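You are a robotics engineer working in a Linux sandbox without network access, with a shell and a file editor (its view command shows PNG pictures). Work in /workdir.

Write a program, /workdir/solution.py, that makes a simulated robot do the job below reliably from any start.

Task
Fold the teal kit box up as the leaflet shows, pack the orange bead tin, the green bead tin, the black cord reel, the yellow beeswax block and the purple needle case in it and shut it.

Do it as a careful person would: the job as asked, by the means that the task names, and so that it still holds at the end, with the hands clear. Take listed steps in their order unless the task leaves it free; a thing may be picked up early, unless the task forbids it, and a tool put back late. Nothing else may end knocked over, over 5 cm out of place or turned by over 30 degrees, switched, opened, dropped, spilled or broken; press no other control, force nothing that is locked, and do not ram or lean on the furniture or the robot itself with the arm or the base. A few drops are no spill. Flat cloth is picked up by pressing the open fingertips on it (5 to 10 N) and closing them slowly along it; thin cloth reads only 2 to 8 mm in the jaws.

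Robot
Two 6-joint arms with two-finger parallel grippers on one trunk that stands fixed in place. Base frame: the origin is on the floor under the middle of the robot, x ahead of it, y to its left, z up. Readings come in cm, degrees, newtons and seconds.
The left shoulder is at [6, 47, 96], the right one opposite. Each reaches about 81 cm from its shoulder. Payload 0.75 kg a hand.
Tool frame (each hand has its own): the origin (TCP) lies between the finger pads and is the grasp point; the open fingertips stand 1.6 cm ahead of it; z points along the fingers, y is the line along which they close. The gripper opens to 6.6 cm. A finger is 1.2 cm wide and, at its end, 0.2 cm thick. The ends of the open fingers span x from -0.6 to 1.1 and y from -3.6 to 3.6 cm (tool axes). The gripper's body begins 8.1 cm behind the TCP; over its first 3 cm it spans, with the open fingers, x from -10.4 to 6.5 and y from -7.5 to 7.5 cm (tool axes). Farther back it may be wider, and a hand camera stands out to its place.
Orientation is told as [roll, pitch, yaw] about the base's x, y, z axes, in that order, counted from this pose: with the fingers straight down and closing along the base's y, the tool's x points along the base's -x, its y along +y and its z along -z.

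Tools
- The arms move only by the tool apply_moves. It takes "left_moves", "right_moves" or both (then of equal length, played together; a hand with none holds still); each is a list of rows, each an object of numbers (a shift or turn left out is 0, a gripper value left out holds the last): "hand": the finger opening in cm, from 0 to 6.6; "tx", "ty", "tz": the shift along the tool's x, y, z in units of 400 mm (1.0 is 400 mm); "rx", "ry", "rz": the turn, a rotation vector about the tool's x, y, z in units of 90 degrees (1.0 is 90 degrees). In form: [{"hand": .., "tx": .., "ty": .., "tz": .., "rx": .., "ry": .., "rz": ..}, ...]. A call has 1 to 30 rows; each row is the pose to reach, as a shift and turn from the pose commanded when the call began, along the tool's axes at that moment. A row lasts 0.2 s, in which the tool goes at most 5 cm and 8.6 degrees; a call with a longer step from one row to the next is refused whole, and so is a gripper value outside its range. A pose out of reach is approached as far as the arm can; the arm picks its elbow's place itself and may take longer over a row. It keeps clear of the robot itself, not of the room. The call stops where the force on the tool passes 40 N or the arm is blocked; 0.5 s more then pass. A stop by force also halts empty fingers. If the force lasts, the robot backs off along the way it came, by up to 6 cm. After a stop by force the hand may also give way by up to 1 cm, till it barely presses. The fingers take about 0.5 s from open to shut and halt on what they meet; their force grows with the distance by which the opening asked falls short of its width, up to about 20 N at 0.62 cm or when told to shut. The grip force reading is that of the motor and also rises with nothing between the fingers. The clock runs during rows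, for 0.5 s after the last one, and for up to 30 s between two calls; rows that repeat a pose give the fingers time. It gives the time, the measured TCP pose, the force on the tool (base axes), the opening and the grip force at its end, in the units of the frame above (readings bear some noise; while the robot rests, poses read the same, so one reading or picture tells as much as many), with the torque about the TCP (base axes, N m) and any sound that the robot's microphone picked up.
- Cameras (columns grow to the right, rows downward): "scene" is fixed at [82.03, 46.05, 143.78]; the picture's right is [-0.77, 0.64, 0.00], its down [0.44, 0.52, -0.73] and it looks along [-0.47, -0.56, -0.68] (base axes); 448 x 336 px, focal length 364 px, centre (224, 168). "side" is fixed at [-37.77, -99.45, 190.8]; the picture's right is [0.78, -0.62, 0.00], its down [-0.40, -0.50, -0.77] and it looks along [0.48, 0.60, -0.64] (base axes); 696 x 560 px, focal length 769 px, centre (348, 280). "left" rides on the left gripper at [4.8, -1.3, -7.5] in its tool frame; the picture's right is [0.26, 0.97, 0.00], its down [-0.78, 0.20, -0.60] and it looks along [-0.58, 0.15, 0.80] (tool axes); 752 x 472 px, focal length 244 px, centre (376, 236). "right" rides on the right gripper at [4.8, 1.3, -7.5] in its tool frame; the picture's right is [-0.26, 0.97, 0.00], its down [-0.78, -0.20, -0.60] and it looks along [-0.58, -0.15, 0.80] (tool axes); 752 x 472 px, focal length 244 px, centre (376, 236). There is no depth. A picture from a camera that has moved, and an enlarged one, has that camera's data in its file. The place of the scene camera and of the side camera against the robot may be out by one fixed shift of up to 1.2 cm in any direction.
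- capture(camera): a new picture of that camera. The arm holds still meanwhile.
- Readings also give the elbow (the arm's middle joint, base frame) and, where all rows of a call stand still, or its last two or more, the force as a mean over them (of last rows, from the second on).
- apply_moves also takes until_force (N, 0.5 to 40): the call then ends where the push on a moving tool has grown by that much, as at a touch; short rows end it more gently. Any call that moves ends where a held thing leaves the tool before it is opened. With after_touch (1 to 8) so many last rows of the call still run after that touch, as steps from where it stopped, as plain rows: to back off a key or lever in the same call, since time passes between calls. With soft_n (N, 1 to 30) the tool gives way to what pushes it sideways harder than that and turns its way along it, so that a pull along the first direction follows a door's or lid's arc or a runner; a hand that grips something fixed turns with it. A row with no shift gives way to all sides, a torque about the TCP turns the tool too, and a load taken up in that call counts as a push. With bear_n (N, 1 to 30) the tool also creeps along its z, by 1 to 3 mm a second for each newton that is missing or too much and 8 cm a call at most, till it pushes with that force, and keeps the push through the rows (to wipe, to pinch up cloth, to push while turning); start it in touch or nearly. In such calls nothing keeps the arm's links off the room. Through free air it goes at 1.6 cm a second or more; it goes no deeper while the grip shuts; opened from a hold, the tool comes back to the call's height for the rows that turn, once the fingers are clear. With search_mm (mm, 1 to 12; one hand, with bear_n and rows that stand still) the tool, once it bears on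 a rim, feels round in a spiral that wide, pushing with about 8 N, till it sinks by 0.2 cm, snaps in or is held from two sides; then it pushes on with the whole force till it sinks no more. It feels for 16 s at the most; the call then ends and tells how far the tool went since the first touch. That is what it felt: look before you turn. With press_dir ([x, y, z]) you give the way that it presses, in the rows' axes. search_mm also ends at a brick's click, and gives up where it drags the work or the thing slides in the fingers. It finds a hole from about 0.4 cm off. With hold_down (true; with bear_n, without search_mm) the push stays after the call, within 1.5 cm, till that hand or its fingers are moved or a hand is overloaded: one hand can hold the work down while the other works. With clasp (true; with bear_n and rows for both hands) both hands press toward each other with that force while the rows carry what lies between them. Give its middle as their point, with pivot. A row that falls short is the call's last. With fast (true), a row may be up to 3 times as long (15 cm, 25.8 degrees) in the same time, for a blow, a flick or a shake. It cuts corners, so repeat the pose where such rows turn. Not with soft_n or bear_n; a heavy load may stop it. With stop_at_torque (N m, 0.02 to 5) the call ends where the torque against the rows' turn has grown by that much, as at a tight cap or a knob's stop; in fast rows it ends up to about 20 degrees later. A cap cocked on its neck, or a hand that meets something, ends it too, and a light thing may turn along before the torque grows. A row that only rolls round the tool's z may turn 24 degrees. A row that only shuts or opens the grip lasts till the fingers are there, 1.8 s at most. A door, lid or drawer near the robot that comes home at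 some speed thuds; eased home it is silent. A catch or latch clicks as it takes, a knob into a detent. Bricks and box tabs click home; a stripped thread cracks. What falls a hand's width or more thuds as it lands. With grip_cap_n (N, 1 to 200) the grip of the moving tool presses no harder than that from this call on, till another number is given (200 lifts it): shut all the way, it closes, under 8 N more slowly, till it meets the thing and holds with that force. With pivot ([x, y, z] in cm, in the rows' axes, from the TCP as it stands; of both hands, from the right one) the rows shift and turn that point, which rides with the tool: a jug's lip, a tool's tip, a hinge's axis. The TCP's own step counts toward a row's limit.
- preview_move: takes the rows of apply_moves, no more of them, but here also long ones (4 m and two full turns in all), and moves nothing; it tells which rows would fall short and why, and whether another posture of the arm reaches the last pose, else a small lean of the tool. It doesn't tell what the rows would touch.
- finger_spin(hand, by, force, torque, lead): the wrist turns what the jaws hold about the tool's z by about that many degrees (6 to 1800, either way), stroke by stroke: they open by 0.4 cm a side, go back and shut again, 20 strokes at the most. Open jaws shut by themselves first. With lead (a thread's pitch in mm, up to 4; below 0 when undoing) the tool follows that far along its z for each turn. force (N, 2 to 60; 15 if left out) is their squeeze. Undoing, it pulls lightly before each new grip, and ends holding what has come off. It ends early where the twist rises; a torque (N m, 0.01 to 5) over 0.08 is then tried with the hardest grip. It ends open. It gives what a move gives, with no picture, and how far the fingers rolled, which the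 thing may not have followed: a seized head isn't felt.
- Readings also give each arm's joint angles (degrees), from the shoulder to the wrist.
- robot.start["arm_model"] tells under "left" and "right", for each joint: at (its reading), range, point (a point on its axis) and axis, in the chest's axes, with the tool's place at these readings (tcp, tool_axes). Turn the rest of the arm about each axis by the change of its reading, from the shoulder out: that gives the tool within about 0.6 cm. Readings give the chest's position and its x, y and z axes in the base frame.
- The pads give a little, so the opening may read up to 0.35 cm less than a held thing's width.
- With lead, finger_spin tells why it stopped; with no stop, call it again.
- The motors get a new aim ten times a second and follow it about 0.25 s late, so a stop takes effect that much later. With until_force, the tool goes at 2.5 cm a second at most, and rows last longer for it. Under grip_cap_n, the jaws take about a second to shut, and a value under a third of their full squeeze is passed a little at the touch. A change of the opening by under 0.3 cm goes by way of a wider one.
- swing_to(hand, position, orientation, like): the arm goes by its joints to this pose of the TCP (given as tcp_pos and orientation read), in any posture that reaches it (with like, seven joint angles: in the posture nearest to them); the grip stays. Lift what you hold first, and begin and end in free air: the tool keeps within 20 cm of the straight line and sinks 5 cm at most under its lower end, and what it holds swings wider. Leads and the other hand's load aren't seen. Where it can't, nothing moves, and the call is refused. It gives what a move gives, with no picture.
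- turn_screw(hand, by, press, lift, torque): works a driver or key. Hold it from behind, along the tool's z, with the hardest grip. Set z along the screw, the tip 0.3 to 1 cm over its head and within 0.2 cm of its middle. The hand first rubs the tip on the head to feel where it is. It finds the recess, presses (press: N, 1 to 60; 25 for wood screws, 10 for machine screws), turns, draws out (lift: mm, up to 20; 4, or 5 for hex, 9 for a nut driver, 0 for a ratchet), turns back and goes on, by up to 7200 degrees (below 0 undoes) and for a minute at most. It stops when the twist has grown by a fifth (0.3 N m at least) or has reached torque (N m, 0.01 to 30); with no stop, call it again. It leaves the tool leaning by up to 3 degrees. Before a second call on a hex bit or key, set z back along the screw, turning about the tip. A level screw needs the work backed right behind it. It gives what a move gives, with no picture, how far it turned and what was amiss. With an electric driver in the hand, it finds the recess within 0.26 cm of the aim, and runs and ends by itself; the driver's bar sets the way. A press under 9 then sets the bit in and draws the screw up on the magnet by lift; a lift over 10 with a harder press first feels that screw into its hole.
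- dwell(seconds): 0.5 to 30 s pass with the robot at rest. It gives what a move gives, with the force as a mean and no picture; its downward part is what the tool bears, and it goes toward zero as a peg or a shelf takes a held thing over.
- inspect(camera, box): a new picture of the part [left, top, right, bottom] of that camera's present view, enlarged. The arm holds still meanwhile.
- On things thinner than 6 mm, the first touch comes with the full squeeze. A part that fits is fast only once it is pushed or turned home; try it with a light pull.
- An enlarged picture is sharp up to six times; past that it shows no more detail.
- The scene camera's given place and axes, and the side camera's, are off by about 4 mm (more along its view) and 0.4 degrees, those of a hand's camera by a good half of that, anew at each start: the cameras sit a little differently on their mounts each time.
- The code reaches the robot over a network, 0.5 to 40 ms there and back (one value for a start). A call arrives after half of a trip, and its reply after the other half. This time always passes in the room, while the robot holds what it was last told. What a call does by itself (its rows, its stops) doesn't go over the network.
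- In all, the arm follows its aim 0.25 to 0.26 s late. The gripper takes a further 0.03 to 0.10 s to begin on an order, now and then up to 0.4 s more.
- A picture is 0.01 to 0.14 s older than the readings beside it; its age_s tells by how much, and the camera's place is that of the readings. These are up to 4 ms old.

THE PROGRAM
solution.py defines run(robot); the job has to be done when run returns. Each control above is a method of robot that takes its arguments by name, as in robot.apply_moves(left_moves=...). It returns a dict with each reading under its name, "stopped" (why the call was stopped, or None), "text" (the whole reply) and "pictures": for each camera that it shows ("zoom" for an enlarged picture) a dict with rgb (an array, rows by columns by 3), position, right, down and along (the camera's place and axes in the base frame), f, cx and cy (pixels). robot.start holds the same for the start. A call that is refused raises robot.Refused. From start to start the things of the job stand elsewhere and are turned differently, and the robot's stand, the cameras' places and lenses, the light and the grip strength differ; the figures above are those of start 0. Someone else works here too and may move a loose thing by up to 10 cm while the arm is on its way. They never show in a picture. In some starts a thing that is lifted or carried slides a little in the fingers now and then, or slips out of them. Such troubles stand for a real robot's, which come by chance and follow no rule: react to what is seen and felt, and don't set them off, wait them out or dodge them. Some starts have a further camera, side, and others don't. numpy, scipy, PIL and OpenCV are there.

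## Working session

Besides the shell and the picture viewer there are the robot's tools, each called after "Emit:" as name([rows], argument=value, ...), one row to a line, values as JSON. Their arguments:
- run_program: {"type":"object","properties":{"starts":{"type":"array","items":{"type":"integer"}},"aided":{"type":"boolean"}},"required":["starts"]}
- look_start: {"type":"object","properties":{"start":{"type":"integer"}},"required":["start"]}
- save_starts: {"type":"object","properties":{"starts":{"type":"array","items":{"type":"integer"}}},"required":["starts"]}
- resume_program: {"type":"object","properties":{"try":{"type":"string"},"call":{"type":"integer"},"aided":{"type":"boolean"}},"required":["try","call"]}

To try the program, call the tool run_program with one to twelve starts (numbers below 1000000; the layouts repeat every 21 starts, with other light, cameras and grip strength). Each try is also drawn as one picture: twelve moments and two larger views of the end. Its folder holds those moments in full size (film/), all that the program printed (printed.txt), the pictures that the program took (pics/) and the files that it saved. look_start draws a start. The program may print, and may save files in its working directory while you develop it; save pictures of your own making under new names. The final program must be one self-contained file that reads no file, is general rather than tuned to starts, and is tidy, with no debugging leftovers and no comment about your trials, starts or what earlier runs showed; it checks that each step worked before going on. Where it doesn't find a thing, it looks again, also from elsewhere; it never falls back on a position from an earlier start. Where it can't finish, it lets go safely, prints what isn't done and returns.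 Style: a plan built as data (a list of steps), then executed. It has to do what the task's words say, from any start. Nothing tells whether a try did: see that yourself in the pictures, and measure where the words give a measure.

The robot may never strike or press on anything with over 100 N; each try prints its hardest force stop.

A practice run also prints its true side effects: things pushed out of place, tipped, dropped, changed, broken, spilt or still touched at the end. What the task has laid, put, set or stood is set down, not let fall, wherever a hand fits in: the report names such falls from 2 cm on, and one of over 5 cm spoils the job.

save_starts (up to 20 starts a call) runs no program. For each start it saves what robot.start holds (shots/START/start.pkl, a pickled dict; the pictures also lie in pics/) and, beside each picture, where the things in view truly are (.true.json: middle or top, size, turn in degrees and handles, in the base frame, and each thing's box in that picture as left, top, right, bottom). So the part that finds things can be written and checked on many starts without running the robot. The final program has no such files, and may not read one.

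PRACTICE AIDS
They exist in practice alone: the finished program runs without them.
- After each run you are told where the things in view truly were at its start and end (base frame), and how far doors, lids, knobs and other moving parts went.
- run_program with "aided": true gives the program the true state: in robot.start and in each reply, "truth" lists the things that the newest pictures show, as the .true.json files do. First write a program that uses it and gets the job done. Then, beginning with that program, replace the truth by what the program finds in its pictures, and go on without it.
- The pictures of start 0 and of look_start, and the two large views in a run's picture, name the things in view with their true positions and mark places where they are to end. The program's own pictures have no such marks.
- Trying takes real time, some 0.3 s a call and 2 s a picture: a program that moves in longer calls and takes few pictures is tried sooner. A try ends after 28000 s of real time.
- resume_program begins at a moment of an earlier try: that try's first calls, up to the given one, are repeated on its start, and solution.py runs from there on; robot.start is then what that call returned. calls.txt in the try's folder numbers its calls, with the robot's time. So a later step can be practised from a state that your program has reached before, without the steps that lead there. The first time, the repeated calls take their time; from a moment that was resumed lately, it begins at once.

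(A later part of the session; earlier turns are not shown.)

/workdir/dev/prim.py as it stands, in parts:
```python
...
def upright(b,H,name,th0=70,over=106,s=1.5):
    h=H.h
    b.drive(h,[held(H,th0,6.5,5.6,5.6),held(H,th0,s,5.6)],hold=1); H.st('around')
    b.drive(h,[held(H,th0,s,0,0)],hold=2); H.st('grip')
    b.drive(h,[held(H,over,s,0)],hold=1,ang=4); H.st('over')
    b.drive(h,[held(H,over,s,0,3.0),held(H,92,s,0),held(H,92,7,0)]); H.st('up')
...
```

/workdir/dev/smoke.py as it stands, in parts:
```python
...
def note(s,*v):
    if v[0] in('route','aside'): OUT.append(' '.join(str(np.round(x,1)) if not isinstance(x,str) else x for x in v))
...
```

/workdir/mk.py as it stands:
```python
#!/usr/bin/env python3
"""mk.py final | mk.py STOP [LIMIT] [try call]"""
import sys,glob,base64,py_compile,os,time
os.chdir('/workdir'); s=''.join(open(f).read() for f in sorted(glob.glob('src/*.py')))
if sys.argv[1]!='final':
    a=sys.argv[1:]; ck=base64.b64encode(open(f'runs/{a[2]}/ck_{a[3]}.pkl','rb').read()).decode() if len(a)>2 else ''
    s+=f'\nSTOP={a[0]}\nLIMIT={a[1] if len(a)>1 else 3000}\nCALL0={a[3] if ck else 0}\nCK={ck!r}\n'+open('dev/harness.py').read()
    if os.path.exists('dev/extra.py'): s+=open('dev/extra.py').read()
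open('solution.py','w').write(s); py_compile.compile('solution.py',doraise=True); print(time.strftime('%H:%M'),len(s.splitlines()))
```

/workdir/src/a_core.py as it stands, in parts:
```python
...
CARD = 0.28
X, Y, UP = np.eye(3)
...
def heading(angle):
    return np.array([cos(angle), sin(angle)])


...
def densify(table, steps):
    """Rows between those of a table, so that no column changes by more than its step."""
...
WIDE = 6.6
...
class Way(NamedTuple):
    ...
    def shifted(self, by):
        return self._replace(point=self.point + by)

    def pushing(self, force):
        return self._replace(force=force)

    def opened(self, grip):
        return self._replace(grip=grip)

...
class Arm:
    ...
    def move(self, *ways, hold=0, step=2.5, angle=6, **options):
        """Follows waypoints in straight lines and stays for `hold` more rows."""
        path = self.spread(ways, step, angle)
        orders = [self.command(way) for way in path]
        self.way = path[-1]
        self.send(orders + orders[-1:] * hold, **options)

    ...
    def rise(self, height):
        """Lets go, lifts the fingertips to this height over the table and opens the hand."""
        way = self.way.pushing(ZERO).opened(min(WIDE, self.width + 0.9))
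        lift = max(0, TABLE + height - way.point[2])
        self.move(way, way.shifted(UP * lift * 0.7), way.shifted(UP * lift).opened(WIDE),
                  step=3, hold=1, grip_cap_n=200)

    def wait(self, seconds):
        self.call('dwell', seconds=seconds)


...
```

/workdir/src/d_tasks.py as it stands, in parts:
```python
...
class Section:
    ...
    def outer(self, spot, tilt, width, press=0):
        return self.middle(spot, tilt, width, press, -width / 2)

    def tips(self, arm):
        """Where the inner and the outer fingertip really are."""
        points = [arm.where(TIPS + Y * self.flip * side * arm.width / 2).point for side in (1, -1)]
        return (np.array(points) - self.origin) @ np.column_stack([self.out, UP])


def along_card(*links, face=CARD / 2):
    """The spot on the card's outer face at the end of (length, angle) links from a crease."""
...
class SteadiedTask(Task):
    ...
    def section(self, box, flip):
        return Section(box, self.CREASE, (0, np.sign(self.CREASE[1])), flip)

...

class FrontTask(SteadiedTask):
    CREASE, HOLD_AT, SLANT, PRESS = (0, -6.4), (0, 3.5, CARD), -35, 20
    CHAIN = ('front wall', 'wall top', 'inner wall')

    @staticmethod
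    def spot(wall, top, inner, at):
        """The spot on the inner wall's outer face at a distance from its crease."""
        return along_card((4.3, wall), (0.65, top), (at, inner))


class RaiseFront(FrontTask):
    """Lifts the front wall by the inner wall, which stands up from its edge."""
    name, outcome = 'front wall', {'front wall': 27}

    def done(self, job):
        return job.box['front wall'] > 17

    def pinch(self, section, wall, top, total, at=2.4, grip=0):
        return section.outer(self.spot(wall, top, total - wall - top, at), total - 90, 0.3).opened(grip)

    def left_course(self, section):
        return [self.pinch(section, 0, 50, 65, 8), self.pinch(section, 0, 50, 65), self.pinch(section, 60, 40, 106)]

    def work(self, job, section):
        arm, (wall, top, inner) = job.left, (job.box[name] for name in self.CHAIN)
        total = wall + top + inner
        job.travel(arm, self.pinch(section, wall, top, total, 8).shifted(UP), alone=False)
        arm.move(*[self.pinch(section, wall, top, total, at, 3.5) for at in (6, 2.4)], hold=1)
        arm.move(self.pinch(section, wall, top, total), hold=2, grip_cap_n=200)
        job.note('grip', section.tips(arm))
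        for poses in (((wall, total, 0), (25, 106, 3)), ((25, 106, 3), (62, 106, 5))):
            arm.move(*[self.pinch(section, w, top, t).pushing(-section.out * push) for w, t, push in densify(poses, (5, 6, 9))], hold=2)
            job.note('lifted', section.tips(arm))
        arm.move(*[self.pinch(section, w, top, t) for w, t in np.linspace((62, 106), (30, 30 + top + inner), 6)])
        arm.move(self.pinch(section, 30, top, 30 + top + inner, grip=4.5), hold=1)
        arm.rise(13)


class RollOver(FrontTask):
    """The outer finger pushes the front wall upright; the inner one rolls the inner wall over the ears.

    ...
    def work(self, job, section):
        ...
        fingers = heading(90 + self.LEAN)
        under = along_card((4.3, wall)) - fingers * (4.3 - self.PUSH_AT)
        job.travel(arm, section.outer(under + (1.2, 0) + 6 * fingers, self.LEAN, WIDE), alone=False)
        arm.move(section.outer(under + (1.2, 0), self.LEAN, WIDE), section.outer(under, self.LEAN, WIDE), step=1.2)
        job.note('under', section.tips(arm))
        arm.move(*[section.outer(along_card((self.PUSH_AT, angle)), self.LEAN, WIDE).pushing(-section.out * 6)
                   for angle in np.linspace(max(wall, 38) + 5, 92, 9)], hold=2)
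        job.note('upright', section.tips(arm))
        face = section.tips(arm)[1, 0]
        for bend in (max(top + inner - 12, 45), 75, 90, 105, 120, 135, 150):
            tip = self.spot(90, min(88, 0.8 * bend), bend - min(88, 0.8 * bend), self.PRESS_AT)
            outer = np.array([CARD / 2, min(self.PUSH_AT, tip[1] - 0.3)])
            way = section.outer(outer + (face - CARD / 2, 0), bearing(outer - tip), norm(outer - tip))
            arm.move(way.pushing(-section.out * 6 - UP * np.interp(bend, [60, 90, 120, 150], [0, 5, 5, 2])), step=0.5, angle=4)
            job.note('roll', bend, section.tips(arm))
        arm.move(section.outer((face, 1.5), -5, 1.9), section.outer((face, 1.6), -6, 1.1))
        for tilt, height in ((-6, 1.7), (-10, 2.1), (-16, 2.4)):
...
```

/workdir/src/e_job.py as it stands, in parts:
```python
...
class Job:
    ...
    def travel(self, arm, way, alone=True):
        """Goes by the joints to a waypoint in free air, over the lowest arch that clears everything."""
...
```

```bash
cd /workdir && python3 - <<'E'
s=open('src/d_tasks.py').read()
old=s[s.index('class FrontTask(SteadiedTask)'):s.index("        face = section.tips(arm)[1, 0]")]
new='''class FrontTask(SteadiedTask):
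    CREASE, SLANT, PRESS = (0, -6.4), -35, 20
    CHAIN = ('front wall', 'wall top', 'inner wall')
    LEAN, PUSH_AT = -52, 3.4

    @staticmethod
    def spot(wall, top, inner, at):
        """The spot on the inner wall's outer face at a distance from its crease."""
        return along_card((4.3, wall), (0.65, top), (at, inner))

    def left_course(self, section):
        return [section.outer(spot, self.LEAN, WIDE) for spot in ((9.5, 5.5), (3.2, 1.1), (0, self.PUSH_AT))]

    def push_upright(self, job, section):
        """With the inner wall between the open fingers, the outer one pushes the front wall upright."""
        arm, wall, fingers = job.left, job.box['front wall'], heading(90 + self.LEAN)
        under = along_card((4.3, wall)) - fingers * 0.9 if wall < 38 else along_card((self.PUSH_AT, wall))
        ways = [section.outer(under + shift, self.LEAN, WIDE) for shift in ((1.2, 0) + 6 * fingers, (1.2, 0), (0, 0))]
        job.travel(arm, ways[0], alone=False)
        arm.move(*ways, step=1.2)
        job.note('under', section.tips(arm))
        arm.move(*[section.outer(along_card((self.PUSH_AT, angle)), self.LEAN, WIDE).pushing(-section.out * 6)
                   for angle in np.linspace(max(wall, 38) + 5, 92, 9)], hold=2)
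        job.note('upright', section.tips(arm))
        return ways


class RaiseFront(FrontTask):
    """Lifts the front wall by the inner wall, which stands up from its edge, and then pushes it upright."""
    name, outcome, tries, HOLD_AT = 'front wall', {'front wall': 48}, 6, (0, 3.2, CARD)

    def done(self, job):
        return job.box['front wall'] > 38

    def pinch(self, section, wall, top, total, at=2.4, grip=0):
        return section.outer(self.spot(wall, top, total - wall - top, at), total - 90, 0.3).opened(grip)

    def left_course(self, section):
        return super().left_course(section) + [self.pinch(section, 0, 50, 65), self.pinch(section, 60, 40, 106)]

    def work(self, job, section):
        arm, (wall, top, inner) = job.left, (job.box[name] for name in self.CHAIN)
        if wall > 17:
            ways = self.push_upright(job, section)
            arm.wait(15)
            return arm.move(ways[1].shifted(UP), ways[0].shifted(UP * 2))
        total = wall + top + inner
        job.travel(arm, self.pinch(section, wall, top, total, 8).shifted(UP), alone=False)
        arm.move(*[self.pinch(section, wall, top, total, at, 3.5) for at in (6, 2.4)], hold=1)
        arm.move(self.pinch(section, wall, top, total), hold=2, grip_cap_n=200)
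        job.note('grip', section.tips(arm))
        for poses in (((wall, total, 0), (25, 106, 3)), ((25, 106, 3), (62, 106, 5))):
            arm.move(*[self.pinch(section, w, top, t).pushing(-section.out * push) for w, t, push in densify(poses, (5, 6, 9))], hold=2)
            job.note('lifted', section.tips(arm))
        arm.move(*[self.pinch(section, w, top, t) for w, t in np.linspace((62, 106), (30, 30 + top + inner), 6)])
        arm.move(self.pinch(section, 30, top, 30 + top + inner, grip=4.5), hold=1)
        arm.rise(13)
        return {'front wall': 27}


class RollOver(FrontTask):
    """While the outer finger keeps the front wall upright, the inner one rolls the inner wall over the ears.

    A squeeze then snaps the tabs into their slots.
    """
    name, outcome, HOLD_AT = 'inner wall', {'front wall': 90, 'wall top': 78, 'inner wall': 102}, (0, 8.8, CARD)
    PRESS_AT = 3.3

    def done(self, job):
        return job.box['front wall'] > 80

    def left_course(self, section):
        return super().left_course(section) + [section.outer((0, height), 0, 3) for height in (1.5, 10)]

    def work(self, job, section):
        arm, top, inner = job.left, job.box['wall top'], job.box['inner wall']
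        self.push_upright(job, section)
'''
s=s.replace(old,new)
open('src/d_tasks.py','w').write(s)
E
python3 dev/smoke.py runs/082_start4/ck_41.pkl runs/082_start0/ck_42.pkl | sed 's/.*back ear//'; ./mk.py 5
```

```text
|route [ 42.  26. -40.] 3.2 12.0 1|wall top|wall top|route [  34.   14. -180.] 2.5 91.6 1|aside yellow beeswax block|aside purple needle case|aside orange bead tin|aside green bead tin|aside orange bead tin|front wall|front wall|inner wall|route [ 58.  36. 110.] 2.8 19.9 1|left wing|left wing|left wing|left wing|right wing|right wing|right wing|right wing|flap|flap|route [ 36.  12. -10.] 2.7 38.8 1|back wall|yellow beeswax block|yellow beeswax block|purple needle case|orange bead tin|black cord reel|lid {} {'front wall': 5.5, 'inner wall': 6.9, 'back wall': 6.8, 'lid': 1.7} calls 603 t 1234 cpu 15 

|route [  36.   10. -180.] 3.0 18.6 1|wall top|wall top|front wall|front wall|inner wall|route [52. 16. 80.] 3.4 16.2 1|left wing|left wing|left wing|left wing|right wing|right wing|right wing|right wing|route [ 56.  22. 120.] 3.0 6.6 1|flap|flap|route [ 34.   8. -10.] 1.4 22.1 1|back wall|yellow beeswax block|purple needle case|orange bead tin|green bead tin|black cord reel|black cord reel|lid {} {'front wall': 5.6, 'inner wall': 6.3, 'back wall': 6.5, 'lid': 0.3} calls 588 t 1215 cpu 15 

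01:59 1988
```

Emit:
run_program(starts=[9,0,4,2,1,3], aided=true)

```text
start 9: the program ran to its end; ended at 874 s after 450 calls; force stops 6, the hardest at 40 N; side effects: none; picture: runs/083_start9/film.png
truly, at the start (base frame, cm): teal kit box middle [37.9, 7.4, 74.1], turned -82.0 degrees; orange bead tin middle [39.0, -19.6, 75.0], turned 92.0 degrees; teal kit box inside top [38.1, 7.4, 74.3], turned -82.0 degrees; green bead tin middle [28.4, -14.0, 75.0], turned 93.0 degrees; black cord reel middle [47.0, -20.6, 75.1], turned -157.0 degrees; yellow beeswax block middle [52.5, -11.2, 74.9], turned -32.0 degrees; purple needle case middle [38.1, -11.8, 74.8], turned -72.0 degrees; teal kit box front wall middle [29.4, 6.2, 74.1], turned to -0.0 degrees (shut 90.0, open 0.0); teal kit box wall top middle [27.0, 5.8, 74.1], turned to -0.0 degrees (shut 90.0, open 0.0); teal kit box right side middle [39.4, -3.4, 74.1], turned to 0.0 degrees (shut 90.0, open 0.0); teal kit box inner wall middle [24.5, 5.5, 74.1], turned to 0.0 degrees (shut 90.0, open 0.0); teal kit box right front ear middle [30.7, -4.5, 74.1], turned to -0.0 degrees (shut 90.0, open 0.0); teal kit box back wall middle [46.4, 8.5, 74.1], turned to -0.0 degrees (shut 90.0, open 0.0); teal kit box left side middle [36.4, 18.1, 74.1], turned to 0.0 degrees (shut 90.0, open 0.0); teal kit box left front ear middle [27.7, 16.8, 74.1], turned to -0.0 degrees (shut 90.0, open 0.0); teal kit box right back ear middle [47.8, -2.2, 74.1], turned to 0.0 degrees (shut 90.0, open 0.0)
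truly, at the end (base frame, cm): teal kit box middle [35.0, 18.2, 74.2], turned -179.0 degrees; orange bead tin middle [39.0, -19.6, 75.0], turned 92.0 degrees; teal kit box inside top [35.0, 18.0, 74.3], turned -179.0 degrees; green bead tin middle [28.4, -14.0, 75.0], turned 93.0 degrees; black cord reel middle [47.0, -20.6, 75.1], turned -157.0 degrees; yellow beeswax block middle [56.7, -20.9, 74.9], turned -44.0 degrees; purple needle case middle [38.1, -14.2, 74.8], turned -73.0 degrees; teal kit box inner wall middle [34.9, 27.6, 80.2], turned to 26.7 degrees (shut 90.0, open 0.0); teal kit box wall top middle [34.9, 27.5, 77.8], turned to 12.1 degrees (shut 90.0, open 0.0); teal kit box left front ear middle [41.3, 24.9, 76.7], turned to 79.6 degrees (shut 90.0, open 0.0); teal kit box left side middle [44.0, 18.3, 76.3], turned to 80.6 degrees (shut 90.0, open 0.0); teal kit box front wall middle [34.9, 26.0, 75.8], turned to 51.0 degrees (shut 90.0, open 0.0); teal kit box left back ear middle [41.7, 12.0, 76.7], turned to 85.6 degrees (shut 90.0, open 0.0); teal kit box right front ear middle [28.5, 24.7, 76.8], turned to 78.5 degrees (shut 90.0, open 0.0); teal kit box right side middle [26.0, 18.0, 76.3], turned to 79.1 degrees (shut 90.0, open 0.0); teal kit box right back ear middle [28.5, 11.8, 76.7], turned to 86.2 degrees (shut 90.0, open 0.0)
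truly, parts that move: teal kit box front wall turns from 90 (shut) to 0 (open) degrees: -0 at the start, -1.4 to 91.7 on the way, 51 at the end; teal kit box wall top turns from 90 (shut) to 0 (open) degrees: -0 at the start, -0.1 to 45.4 on the way, 12.1 at the end; teal kit box right side turns from 90 (shut) to 0 (open) degrees: 0 at the start, 0 to 139.6 on the way, 79.1 at the end; teal kit box inner wall turns from 90 (shut) to 0 (open) degrees: 0 at the start, -0.7 to 95.8 on the way, 26.7 at the end; teal kit box right front ear turns from 90 (shut) to 0 (open) degrees: -0 at the start, -11.8 to 141.8 on the way, 78.5 at the end; teal kit box back wall turns from 90 (shut) to 0 (open) degrees: -0 at the start, -0.2 to 8.2 on the way, -0 at the end; teal kit box left side turns from 90 (shut) to 0 (open) degrees: 0 at the start, -0.1 to 137.8 on the way, 80.6 at the end; teal kit box left front ear turns from 90 (shut) to 0 (open) degrees: -0 at the start, -9.8 to 142.8 on the way, 79.6 at the end
LS29 LS68 ! LS63 LS62 LS80 RS30 RS68 RS76 RS78 RS81 LF79 RF79 LB86 RB88 WT7 WT22 WT37 ! FW-1 FW27 ! FW27 FW52 ! IW23 ! IW18 IW99 ! IW23 TROUBLE the inner wall doesn't stay as it should | calls 450 t 874 real 964 cpu 28

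start 0: the program ran to its end; ended at 744 s after 405 calls; force stops 8, the hardest at 46 N; side effects: none; picture: runs/083_start0/film.png
truly, at the start (base frame, cm): teal kit box middle [37.9, 0.2, 74.1], turned 14.0 degrees; orange bead tin middle [43.3, -22.2, 75.0], turned -88.0 degrees; teal kit box inside top [37.8, 0.3, 74.3], turned 14.0 degrees; green bead tin middle [33.0, -22.5, 75.0], turned 96.0 degrees; black cord reel middle [53.1, -14.1, 75.1], turned 121.0 degrees; yellow beeswax block middle [50.8, -20.9, 74.9], turned -136.0 degrees; purple needle case middle [59.8, -14.3, 74.8], turned 33.0 degrees; teal kit box back wall middle [35.8, 8.5, 74.1], turned to -0.0 degrees (shut 90.0, open 0.0); teal kit box lid middle [33.8, 16.3, 74.1], turned to -0.0 degrees (shut 90.0, open 0.0); teal kit box left back ear middle [25.3, 5.7, 74.1], turned to 0.0 degrees (shut 90.0, open 0.0); teal kit box left lid wing middle [24.2, 14.1, 74.1], turned to 0.0 degrees (shut 90.0, open 0.0); teal kit box right back ear middle [46.2, 11.1, 74.1], turned to 0.0 degrees (shut 90.0, open 0.0); teal kit box left side middle [27.4, -2.5, 74.1], turned to 0.0 degrees (shut 90.0, open 0.0); teal kit box right lid wing middle [43.2, 19.0, 74.1], turned to 0.0 degrees (shut 90.0, open 0.0); teal kit box right side middle [48.4, 2.8, 74.1], turned to 0.0 degrees (shut 90.0, open 0.0); teal kit box lid flap middle [31.9, 23.6, 74.1], turned to 0.0 degrees (shut 90.0, open 0.0)
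truly, at the end (base frame, cm): teal kit box middle [37.2, 9.9, 74.2], turned 179.0 degrees; orange bead tin middle [43.3, -22.2, 75.0], turned -88.0 degrees; teal kit box inside top [37.2, 9.8, 74.3], turned 179.0 degrees; green bead tin middle [33.0, -22.5, 75.0], turned 96.0 degrees; black cord reel middle [53.1, -14.1, 75.1], turned 121.0 degrees; yellow beeswax block middle [50.8, -20.9, 74.9], turned -136.0 degrees; purple needle case middle [59.8, -14.3, 74.8], turned 33.0 degrees; teal kit box inner wall middle [37.3, 14.0, 79.8], turned to 3.2 degrees (shut 90.0, open 0.0); teal kit box wall top middle [37.3, 16.2, 78.6], turned to 61.7 degrees (shut 90.0, open 0.0); teal kit box front wall middle [37.4, 16.4, 76.3], turned to 87.9 degrees (shut 90.0, open 0.0); teal kit box left front ear middle [47.8, 15.9, 77.1], turned to 89.1 degrees (shut 90.0, open 0.0); teal kit box right front ear middle [26.9, 16.2, 77.1], turned to 89.8 degrees (shut 90.0, open 0.0); teal kit box left back ear middle [47.6, 3.5, 76.9], turned to 86.9 degrees (shut 90.0, open 0.0); teal kit box left side middle [48.0, 9.7, 74.4], turned to 7.7 degrees (shut 90.0, open 0.0); teal kit box right back ear middle [26.7, 3.8, 76.8], turned to 84.7 degrees (shut 90.0, open 0.0); teal kit box back wall middle [37.1, 1.4, 74.2], turned to -0.0 degrees (shut 90.0, open 0.0)
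truly, parts that move: teal kit box back wall turns from 90 (shut) to 0 (open) degrees: -0 at the start, -0.1 to 3.3 on the way, -0 at the end; teal kit box lid turns from 90 (shut) to 0 (open) degrees: -0 at the start, -0.2 to 0.9 on the way, 0.5 at the end; teal kit box left back ear turns from 90 (shut) to 0 (open) degrees: 0 at the start, -42.6 to 147.7 on the way, 86.9 at the end; teal kit box left lid wing turns from 90 (shut) to 0 (open) degrees: 0 at the start, 0 to 0.3 on the way, 0.2 at the end; teal kit box right back ear turns from 90 (shut) to 0 (open) degrees: 0 at the start, -38.1 to 145.6 on the way, 84.7 at the end; teal kit box left side turns from 90 (shut) to 0 (open) degrees: 0 at the start, 0 to 150 on the way, 7.7 at the end; teal kit box right lid wing turns from 90 (shut) to 0 (open) degrees: 0 at the start, 0 to 0.2 on the way, 0.1 at the end; teal kit box right side turns from 90 (shut) to 0 (open) degrees: 0 at the start, 0 to 149.5 on the way, 7.7 at the end
LS17 LS32 LS69 ! LS77 LS83 RS17 RS30 ! LS90 RS67 RS83 LF80 ! RF77 LB88 RB87 WT7 WT18 WT52 ! FW26 ! FW40 ! IW100 ! IW93 ! IW101 | calls 405 t 744 real 812 cpu 23

start 4: the program ran to its end; ended at 692 s after 389 calls; force stops 7, the hardest at 40 N; side effects: kit orange on the floor; picture: runs/083_start4/film.png
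truly, at the start (base frame, cm): teal kit box middle [38.5, 36.5, 74.1], turned -134.0 degrees; orange bead tin middle [29.8, 1.4, 75.0], turned 157.0 degrees; teal kit box inside top [38.7, 36.4, 74.3], turned -134.0 degrees; green bead tin middle [28.3, 9.5, 75.0], turned -92.0 degrees; black cord reel middle [48.3, -4.1, 75.1], turned -46.0 degrees; yellow beeswax block middle [39.0, 2.6, 74.9], turned 6.0 degrees; purple needle case middle [55.3, -0.4, 74.8], turned -23.0 degrees; teal kit box right side middle [31.0, 28.8, 74.1], turned to 0.0 degrees (shut 90.0, open 0.0); teal kit box right back ear middle [37.1, 22.9, 74.1], turned to 0.0 degrees (shut 90.0, open 0.0); teal kit box back wall middle [44.7, 30.6, 74.1], turned to -0.0 degrees (shut 90.0, open 0.0); teal kit box right front ear middle [24.7, 34.9, 74.1], turned to -0.0 degrees (shut 90.0, open 0.0); teal kit box front wall middle [32.4, 42.5, 74.1], turned to -0.0 degrees (shut 90.0, open 0.0); teal kit box wall top middle [30.6, 44.2, 74.1], turned to -0.0 degrees (shut 90.0, open 0.0); teal kit box inner wall middle [28.8, 45.9, 74.1], turned to -0.0 degrees (shut 90.0, open 0.0); teal kit box right lid wing middle [43.8, 17.7, 74.1], turned to 0.0 degrees (shut 90.0, open 0.0); teal kit box lid middle [50.5, 24.9, 74.1], turned to -0.0 degrees (shut 90.0, open 0.0)
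truly, at the end (base frame, cm): teal kit box middle [33.5, 14.9, 74.2], turned 179.0 degrees; orange bead tin middle [59.7, 16.3, 1.8], turned 40.0 degrees; teal kit box inside top [33.5, 14.8, 74.3], turned 179.0 degrees; green bead tin middle [22.3, 8.6, 75.0], turned -134.0 degrees; black cord reel middle [48.3, -4.1, 75.1], turned -46.0 degrees; yellow beeswax block middle [58.1, -4.1, 74.9], turned 45.0 degrees; purple needle case middle [55.3, -0.4, 74.8], turned -23.0 degrees; teal kit box right front ear middle [26.9, 21.8, 77.0], turned to 76.6 degrees (shut 90.0, open 0.0); teal kit box inner wall middle [33.8, 27.0, 76.5], turned to 36.1 degrees (shut 90.0, open 0.0); teal kit box wall top middle [33.8, 25.9, 74.4], turned to 32.6 degrees (shut 90.0, open 0.0); teal kit box right side middle [24.2, 15.2, 76.2], turned to 71.7 degrees (shut 90.0, open 0.0); teal kit box front wall middle [33.7, 23.5, 74.2], turned to 0.4 degrees (shut 90.0, open 0.0); teal kit box left front ear middle [40.4, 21.7, 76.9], turned to 71.9 degrees (shut 90.0, open 0.0); teal kit box right back ear middle [26.4, 8.8, 76.9], turned to 83.8 degrees (shut 90.0, open 0.0); teal kit box left side middle [42.7, 14.7, 76.2], turned to 75.5 degrees (shut 90.0, open 0.0); teal kit box left back ear middle [40.2, 8.4, 76.8], turned to 81.7 degrees (shut 90.0, open 0.0)
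truly, parts that move: teal kit box right side turns from 90 (shut) to 0 (open) degrees: 0 at the start, 0 to 147.1 on the way, 71.7 at the end; teal kit box right back ear turns from 90 (shut) to 0 (open) degrees: 0 at the start, -30.3 to 147.8 on the way, 83.8 at the end; teal kit box back wall turns from 90 (shut) to 0 (open) degrees: -0 at the start, -0.3 to 0.3 on the way, 0 at the end; teal kit box right front ear turns from 90 (shut) to 0 (open) degrees: -0 at the start, -30.3 to 141.7 on the way, 76.6 at the end; teal kit box front wall turns from 90 (shut) to 0 (open) degrees: -0 at the start, -0.7 to 0.4 on the way, 0.4 at the end; teal kit box wall top turns from 90 (shut) to 0 (open) degrees: -0 at the start, -0.1 to 65.7 on the way, 32.6 at the end; teal kit box inner wall turns from 90 (shut) to 0 (open) degrees: -0 at the start, -0.5 to 75.4 on the way, 36.1 at the end; teal kit box right lid wing turns from 90 (shut) to 0 (open) degrees: 0 at the start, 0 to 0.1 on the way, 0.1 at the end
RS31 RS68 RS80 RS88 LS29 LS68 LS83 LF75 RF80 LB83 ! RB81 RB87 LB84 WT8 WT24 WT40 ! FW-2 ! FW-2 ! FW-2 ! FW-1 ! FW-0 ! FW-1 TROUBLE the front wall doesn't stay as it should | calls 389 t 692 real 772 cpu 27

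start 2: the program ran to its end; ended at 988 s after 629 calls; force stops 3, the hardest at 46 N; side effects: kit green on the floor; picture: runs/083_start2/film.png
truly, at the start (base frame, cm): teal kit box middle [54.6, 20.0, 74.1], turned -4.0 degrees; orange bead tin middle [29.2, 11.8, 75.0], turned -96.0 degrees; teal kit box inside top [54.6, 20.1, 74.3], turned -4.0 degrees; green bead tin middle [53.6, -4.0, 75.0], turned -1.0 degrees; black cord reel middle [39.8, 2.6, 75.1], turned -77.0 degrees; yellow beeswax block middle [33.5, -2.6, 74.9], turned 101.0 degrees; purple needle case middle [43.0, -4.3, 74.8], turned 33.0 degrees; teal kit box left front ear middle [43.2, 11.9, 74.1], turned to -0.0 degrees (shut 90.0, open 0.0); teal kit box inner wall middle [53.6, 6.5, 74.1], turned to 0.0 degrees (shut 90.0, open 0.0); teal kit box left side middle [43.8, 20.7, 74.1], turned to 0.0 degrees (shut 90.0, open 0.0); teal kit box wall top middle [53.8, 8.9, 74.1], turned to 0.0 degrees (shut 90.0, open 0.0); teal kit box left back ear middle [44.4, 29.2, 74.1], turned to 0.0 degrees (shut 90.0, open 0.0); teal kit box front wall middle [54.0, 11.4, 74.1], turned to -0.0 degrees (shut 90.0, open 0.0); teal kit box left lid wing middle [46.0, 37.5, 74.1], turned to 0.0 degrees (shut 90.0, open 0.0); teal kit box back wall middle [55.1, 28.5, 74.1], turned to -0.0 degrees (shut 90.0, open 0.0); teal kit box right front ear middle [64.7, 10.4, 74.1], turned to -0.0 degrees (shut 90.0, open 0.0)
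truly, at the end (base frame, cm): teal kit box middle [45.3, 16.8, 75.1], turned 161.0 degrees; orange bead tin middle [28.0, 2.7, 75.0], turned -143.0 degrees; teal kit box inside top [45.3, 16.6, 75.2], turned 161.0 degrees; green bead tin middle [41.0, -19.2, 1.0], turned 16.0 degrees; black cord reel middle [26.0, -4.9, 75.1], turned -84.0 degrees; yellow beeswax block middle [28.8, -2.9, 74.9], turned 96.0 degrees; purple needle case middle [28.3, -7.3, 74.8], turned 36.0 degrees; teal kit box right front ear middle [41.4, 25.3, 78.5], turned to 75.3 degrees (shut 90.0, open 0.0); teal kit box inner wall middle [49.4, 28.0, 77.2], turned to 45.3 degrees (shut 90.0, open 0.0); teal kit box right side middle [36.7, 19.7, 78.0], turned to 71.9 degrees (shut 90.0, open 0.0); teal kit box left front ear middle [53.7, 21.0, 76.9], turned to 77.5 degrees (shut 90.0, open 0.0); teal kit box wall top middle [48.9, 27.2, 75.1], turned to 27.2 degrees (shut 90.0, open 0.0); teal kit box front wall middle [48.1, 24.9, 75.0], turned to -0.1 degrees (shut 90.0, open 0.0); teal kit box right back ear middle [36.6, 12.5, 78.6], turned to 69.6 degrees (shut 90.0, open 0.0); teal kit box left side middle [53.9, 13.8, 76.4], turned to 82.0 degrees (shut 90.0, open 0.0); teal kit box left back ear middle [49.7, 8.7, 77.0], turned to 86.9 degrees (shut 90.0, open 0.0)
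truly, parts that move: teal kit box left front ear turns from 90 (shut) to 0 (open) degrees: -0 at the start, -12.6 to 146 on the way, 77.5 at the end; teal kit box inner wall turns from 90 (shut) to 0 (open) degrees: 0 at the start, -0.8 to 92.5 on the way, 45.3 at the end; teal kit box left side turns from 90 (shut) to 0 (open) degrees: 0 at the start, -0.3 to 140.3 on the way, 82 at the end; teal kit box wall top turns from 90 (shut) to 0 (open) degrees: 0 at the start, -0.1 to 57.1 on the way, 27.2 at the end; teal kit box left back ear turns from 90 (shut) to 0 (open) degrees: 0 at the start, -12.6 to 147.5 on the way, 86.9 at the end; teal kit box front wall turns from 90 (shut) to 0 (open) degrees: -0 at the start, -0.9 to 1.1 on the way, -0.1 at the end; teal kit box left lid wing turns from 90 (shut) to 0 (open) degrees: 0 at the start, 0 to 0.6 on the way, 0.6 at the end; teal kit box back wall turns from 90 (shut) to 0 (open) degrees: -0 at the start, -0.9 to 0.8 on the way, -0.4 at the end
LS7 LS33 LS69 LS72 LS77 LS82 RS26 RS68 RS65 RS88 LF80 RF78 LB88 RB86 ! WT12 ! WT23 WT45 ! FW-3 ! FW6 ! FW6 ! FW4 ! FW8 ! FW7 TROUBLE the front wall doesn't stay as it should | calls 629 t 988 real 1070 cpu 52

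start 1: the program ran to its end; ended at 777 s after 421 calls; force stops 4, the hardest at 43 N; side effects: none; picture: runs/083_start1/film.png
truly, at the start (base frame, cm): teal kit box middle [31.9, 10.4, 74.1], turned -104.0 degrees; orange bead tin middle [30.4, -9.5, 75.0], turned -111.0 degrees; teal kit box inside top [32.1, 10.3, 74.3], turned -104.0 degrees; green bead tin middle [55.3, -7.0, 75.0], turned -37.0 degrees; black cord reel middle [32.2, -19.2, 75.1], turned 147.0 degrees; yellow beeswax block middle [44.5, -14.8, 74.9], turned 66.0 degrees; purple needle case middle [53.3, -18.5, 74.8], turned -16.0 degrees; teal kit box left side middle [34.5, 20.9, 74.1], turned to 0.0 degrees (shut 90.0, open 0.0); teal kit box back wall middle [40.3, 8.4, 74.1], turned to -0.0 degrees (shut 90.0, open 0.0); teal kit box front wall middle [23.6, 12.4, 74.1], turned to -0.0 degrees (shut 90.0, open 0.0); teal kit box left back ear middle [42.7, 18.9, 74.1], turned to 0.0 degrees (shut 90.0, open 0.0); teal kit box wall top middle [21.2, 13.0, 74.1], turned to -0.0 degrees (shut 90.0, open 0.0); teal kit box left front ear middle [25.9, 22.9, 74.1], turned to -0.0 degrees (shut 90.0, open 0.0); teal kit box right side middle [29.4, -0.2, 74.1], turned to 0.0 degrees (shut 90.0, open 0.0); teal kit box inner wall middle [18.8, 13.5, 74.1], turned to -0.0 degrees (shut 90.0, open 0.0); teal kit box right back ear middle [37.7, -2.1, 74.1], turned to 0.0 degrees (shut 90.0, open 0.0)
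truly, at the end (base frame, cm): teal kit box middle [42.1, 11.7, 74.2], turned 140.0 degrees; orange bead tin middle [39.4, -19.9, 75.0], turned -106.0 degrees; teal kit box inside top [42.0, 11.6, 74.3], turned 140.0 degrees; green bead tin middle [55.3, -7.0, 75.0], turned -37.0 degrees; black cord reel middle [32.2, -19.2, 75.1], turned 147.0 degrees; yellow beeswax block middle [44.5, -14.8, 74.9], turned 66.0 degrees; purple needle case middle [53.3, -18.5, 74.8], turned -16.0 degrees; teal kit box inner wall middle [47.4, 18.0, 80.0], turned to 47.0 degrees (shut 90.0, open 0.0); teal kit box wall top middle [48.0, 18.8, 77.9], turned to 19.5 degrees (shut 90.0, open 0.0); teal kit box front wall middle [47.1, 17.7, 75.9], turned to 52.1 degrees (shut 90.0, open 0.0); teal kit box left front ear middle [51.3, 12.6, 76.8], turned to 78.6 degrees (shut 90.0, open 0.0); teal kit box right front ear middle [41.4, 21.1, 76.9], turned to 76.4 degrees (shut 90.0, open 0.0); teal kit box left side middle [49.1, 5.9, 76.3], turned to 78.7 degrees (shut 90.0, open 0.0); teal kit box right side middle [35.1, 17.6, 76.3], turned to 75.6 degrees (shut 90.0, open 0.0); teal kit box left back ear middle [43.2, 2.6, 76.7], turned to 83.3 degrees (shut 90.0, open 0.0); teal kit box right back ear middle [32.9, 11.3, 76.8], turned to 86.2 degrees (shut 90.0, open 0.0)
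truly, parts that move: teal kit box left side turns from 90 (shut) to 0 (open) degrees: 0 at the start, 0 to 148.2 on the way, 78.7 at the end; teal kit box back wall turns from 90 (shut) to 0 (open) degrees: -0 at the start, -0.4 to 10.8 on the way, -0.1 at the end; teal kit box front wall turns from 90 (shut) to 0 (open) degrees: -0 at the start, -3.5 to 91 on the way, 52.1 at the end; teal kit box left back ear turns from 90 (shut) to 0 (open) degrees: 0 at the start, -35.4 to 141.6 on the way, 83.3 at the end; teal kit box wall top turns from 90 (shut) to 0 (open) degrees: -0 at the start, -0.1 to 40.1 on the way, 19.5 at the end; teal kit box left front ear turns from 90 (shut) to 0 (open) degrees: -0 at the start, -35.4 to 141.4 on the way, 78.6 at the end; teal kit box right side turns from 90 (shut) to 0 (open) degrees: 0 at the start, 0 to 143.1 on the way, 75.6 at the end; teal kit box inner wall turns from 90 (shut) to 0 (open) degrees: -0 at the start, -0.4 to 98 on the way, 47 at the end
LS27 LS68 LS81 RS19 LS88 RS68 RS77 RS84 LF79 RF75 LB84 RB87 WT7 WT14 ! WT21 WT35 FW24 FW50 ! IW66 ! IW66 IW55 ! IW51 TROUBLE the inner wall doesn't stay as it should | calls 421 t 777 real 863 cpu 21

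start 3: the program ran to its end; ended at 752 s after 435 calls; force stops 9, the hardest at 45 N; side effects: none; picture: runs/083_start3/film.png
truly, at the start (base frame, cm): teal kit box middle [35.6, 11.0, 74.1], turned -89.0 degrees; orange bead tin middle [34.8, -16.9, 75.0], turned -18.0 degrees; teal kit box inside top [35.8, 11.0, 74.3], turned -89.0 degrees; green bead tin middle [42.7, -15.4, 75.0], turned -104.0 degrees; black cord reel middle [27.5, -23.8, 75.1], turned -6.0 degrees; yellow beeswax block middle [47.7, -5.3, 74.9], turned -157.0 degrees; purple needle case middle [58.3, -11.0, 74.8], turned -4.0 degrees; teal kit box right side middle [35.8, 0.2, 74.1], turned to 0.0 degrees (shut 90.0, open 0.0); teal kit box front wall middle [27.1, 10.8, 74.1], turned to -0.0 degrees (shut 90.0, open 0.0); teal kit box wall top middle [24.6, 10.8, 74.1], turned to -0.0 degrees (shut 90.0, open 0.0); teal kit box right front ear middle [27.1, 0.0, 74.1], turned to -0.0 degrees (shut 90.0, open 0.0); teal kit box back wall middle [44.2, 11.2, 74.1], turned to -0.0 degrees (shut 90.0, open 0.0); teal kit box inner wall middle [22.1, 10.7, 74.1], turned to 0.0 degrees (shut 90.0, open 0.0); teal kit box right back ear middle [44.3, 0.4, 74.1], turned to 0.0 degrees (shut 90.0, open 0.0); teal kit box left side middle [35.4, 21.8, 74.1], turned to 0.0 degrees (shut 90.0, open 0.0); teal kit box left front ear middle [26.7, 21.6, 74.1], turned to -0.0 degrees (shut 90.0, open 0.0)
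truly, at the end (base frame, cm): teal kit box middle [35.0, 16.4, 74.2], turned -180.0 degrees; orange bead tin middle [34.8, -16.9, 75.0], turned -18.0 degrees; teal kit box inside top [35.0, 16.2, 74.3], turned -180.0 degrees; green bead tin middle [42.7, -15.4, 75.0], turned -104.0 degrees; black cord reel middle [27.5, -23.8, 75.1], turned -6.0 degrees; yellow beeswax block middle [48.4, -24.1, 74.9], turned -135.0 degrees; purple needle case middle [58.3, -11.0, 74.8], turned -4.0 degrees; teal kit box inner wall middle [35.0, 24.6, 80.0], turned to 53.7 degrees (shut 90.0, open 0.0); teal kit box wall top middle [35.0, 25.5, 77.9], turned to 14.1 degrees (shut 90.0, open 0.0); teal kit box left front ear middle [41.3, 22.9, 76.6], turned to 81.6 degrees (shut 90.0, open 0.0); teal kit box left side middle [44.0, 16.4, 76.3], turned to 82.4 degrees (shut 90.0, open 0.0); teal kit box front wall middle [35.0, 24.1, 75.9], turned to 53.1 degrees (shut 90.0, open 0.0); teal kit box left back ear middle [41.6, 10.1, 76.6], turned to 84.7 degrees (shut 90.0, open 0.0); teal kit box right front ear middle [28.7, 22.8, 76.6], turned to 81.9 degrees (shut 90.0, open 0.0); teal kit box right side middle [26.1, 16.3, 76.3], turned to 82.7 degrees (shut 90.0, open 0.0); teal kit box right back ear middle [28.5, 10.2, 76.6], turned to 88.1 degrees (shut 90.0, open 0.0)
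truly, parts that move: teal kit box right side turns from 90 (shut) to 0 (open) degrees: 0 at the start, 0 to 147.1 on the way, 82.7 at the end; teal kit box front wall turns from 90 (shut) to 0 (open) degrees: -0 at the start, -0.4 to 93.4 on the way, 53.1 at the end; teal kit box wall top turns from 90 (shut) to 0 (open) degrees: -0 at the start, -0.1 to 31.9 on the way, 14.1 at the end; teal kit box right front ear turns from 90 (shut) to 0 (open) degrees: -0 at the start, -30.5 to 139 on the way, 81.9 at the end; teal kit box back wall turns from 90 (shut) to 0 (open) degrees: -0 at the start, -0.3 to 5.1 on the way, -0 at the end; teal kit box inner wall turns from 90 (shut) to 0 (open) degrees: 0 at the start, -0.5 to 102.7 on the way, 53.7 at the end; teal kit box right back ear turns from 90 (shut) to 0 (open) degrees: 0 at the start, -30.4 to 149.2 on the way, 88.1 at the end; teal kit box left side turns from 90 (shut) to 0 (open) degrees: 0 at the start, 0 to 145.9 on the way, 82.4 at the end
LS17 LS32 LS67 LS82 ! RS23 RS26 RS67 RS81 RS86 RF76 LB85 RB89 LF75 WT11 WT17 WT41 ! FW-4 ! FW-4 ! FW24 ! FW21 FW49 ! IW23 ! IW21 ! IW22 ! IW25 TROUBLE the inner wall doesn't stay as it should | calls 435 t 752 real 794 cpu 21
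```

```bash
cd /workdir; awk '/^# wall top/{f=1} f' runs/083_start9/log.txt | grep -v " end \| look \|^= est\|level\|STOP\|shut\|scoop" | sed 's/stopped in//; s/(the readings.*//; s/LS.*@/@/' | cut -c1-130 | head -64
```

```text
# wall top call 247 t=510
  247 route [38.0,14.0,140.0] 2.54 13.00 1 w6.60 g0 F2 | FW0 WT-0 IW-0 @43.5,19.2,-133 t0
  268 tilt [[-1.91,0.25],[3.73,1.7]] w5.82 g10 F24 | FW-0 WT12 IW12 @37.7,13.2,141 t0
  272 tilt [[-0.12,0.38],[3.11,3.34]] w4.38 g10 F31 | FW-0 WT32 IW15 @37.8,13.6,141 t0
= tru FW-1 WT9 @38.1,13.7,141 t0
# wall top call 276 t=573
  288 tilt [[-0.58,0.39],[2.69,3.49]] w4.50 g8 F27 | FW-0 WT45 IW14 @37.7,13.5,141 t0
= tru WT20 IW2 @37.7,13.5,141 t0
# wall top call 292 t=604
  296 grip [[1.82,1.62],[2.79,1.21]] w1.05 g33 F11 | FW-0 WT21 IW10 @37.3,12.9,140 t0
  297 turned [[-2.28,2.46],[-2.15,2.58]] w0.18 g33 F8 | FW-0 WT41 IW91 @36.8,12.9,141 t0
= tru FW1 WT22 IW45 @37.3,13.4,141 t0
# front wall call 302 t=623
! front wall:  row 6 (right hand): the force on the tool passed its limit at 40 N 
= tru WT22 IW45 @37.5,13.6,141 t0
# front wall call 315 t=641
  323 grip [[5.77,2.66],[5.94,2.59]] w0.18 g33 F2 | FW1 WT23 IW45 @37.6,13.8,141 t0
  324 lifted [[3.78,4.5],[3.96,4.55]] w0.18 g33 F-5 | FW22 WT31 IW53 @37.6,13.8,141 t0
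  325 lifted [[1.58,6.68],[1.75,6.73]] w0.18 g33 F-1 | FW60 WT22 IW26 @37.6,13.8,141 t0
= tru FW28 WT22 IW45 @37.5,13.7,141 t0
# front wall call 334 t=672
! front wall:  row 6 (right hand): the force on the tool passed its limit at 40 N 
= tru FW27 WT22 IW45 @37.7,13.8,142 t0
# front wall call 348 t=692
  354 under [[-0.92,6.58],[3.14,1.37]] w6.60 g0 F-5 | FW27 WT22 IW45 @37.8,14.0,142 t0
  355 upright [[-3.84,7.49],[0.22,2.28]] w6.60 g0 F-9 | FW87 WT21 IW45 @37.8,14.0,142 t0
= tru FW52 WT20 IW44 @37.7,13.8,142 t0
# inner wall call 361 t=731
  361 route [34.0,18.0,-180.0] 1.51 6.27 1 w6.60 g0 F1 | FW52 WT20 IW44 @37.7,13.8,142 t0
! inner wall:  row 6 (right hand): the force on the tool passed its limit at 40 N 
= tru FW51 WT20 IW44 @34.7,18.1,-179 t0
# inner wall call 379 t=762
  389 under [[-1.61,7.54],[2.46,2.34]] w6.60 g0 F3 | FW51 WT20 IW44 @34.8,18.2,-179 t0
  390 upright [[-4.16,8.66],[-0.08,3.48]] w6.60 g0 F-4 | FW82 WT20 IW44 @34.8,18.2,-179 t8
  391 roll 56.85 [[-3.61,7.02],[-0.34,3.59]] w4.74 g2 F-2 | FW92 WT21 IW53 @34.8,18.2,-179 t7
  392 roll 75 [[-4.04,5.21],[0.01,2.74]] w4.74 g1 F-3 | FW91 WT22 IW66 @34.8,18.3,-179 t0
  393 roll 90 [[-4.02,4.51],[0.07,3.11]] w4.32 g2 F8 | FW91 WT20 IW78 @34.8,18.3,-179 t0
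  394 roll 105 [[-4.23,3.85],[0.07,3.41]] w4.32 g3 F13 | FW91 WT20 IW86 @34.8,18.3,-179 t0
! inner wall:  row 1 (right hand): the force on the tool passed its limit at 40 N 
= tru FW53 WT16 IW48 @34.8,18.3,-179 t0
# inner wall call 400 t=794
  410 under [[-1.61,7.6],[2.46,2.4]] w6.60 g0 F3 | FW53 WT16 IW48 @34.9,18.3,-179 t0
  411 upright [[-4.12,8.66],[-0.04,3.47]] w6.60 g0 F-4 | FW77 WT16 IW47 @34.9,18.3,-179 t8
  412 roll 58.27 [[-2.99,6.48],[0.48,3.07]] w4.86 g8 F-0 | FW58 WT25 IW82 @34.9,18.3,-180 t7
  413 roll 75 [[-3.94,5.14],[0.25,2.62]] w4.89 g9 F-0 | FW74 WT25 IW81 @34.9,18.3,-180 t5
  414 roll 90 [[-4.11,4.09],[0.22,2.65]] w4.56 g18 F0 | FW82 WT22 IW86 @34.9,18.3,-180 t3
  416 roll 105 [[-4.83,3.46],[-0.77,3.07]] w4.08 g1 F-2 | FW70 WT16 IW48 @34.9,16.7,-179 t4
  417 roll 120 [[-4.99,3.33],[-0.93,2.92]] w4.08 g0 F3 | FW68 WT16 IW48 @35.0,16.4,-180 t4
  418 roll 135 [[-4.91,3.11],[-1.63,2.71]] w3.30 g0 F2 | FW66 WT16 IW48 @35.3,15.5,179 t3
  419 roll 150 [[-4.37,2.8],[-1.79,2.4]] w2.61 g1 F-0 | FW65 WT16 IW44 @35.4,15.3,179 t2
  421 squeeze [[-1.29,2.63],[-1.08,2.6]] w0.21 g33 F-4 | FW80 WT2 IW10 @35.4,16.8,-180 t0
  422 square [[-1.27,2.61],[-1.09,2.61]] w0.18 g33 F24 | FW88 WT2 IW7 @35.5,17.1,-179 t0
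= tru FW53 WT12 IW27 @35.5,16.8,-179 t0
# inner wall call 428 t=838
  428 route [34.0,18.0,-180.0] 1.51 3.50 1 w6.60 g0 F-3 | FW53 WT12 IW27 @35.5,16.8,-179 t0
! inner wall:  row 6 (right hand): the force on the tool passed its limit at 40 N 
= tru FW51 WT12 IW27 @35.0,18.2,-179 t0
TROUBLE the inner wall doesn't stay as it should
```

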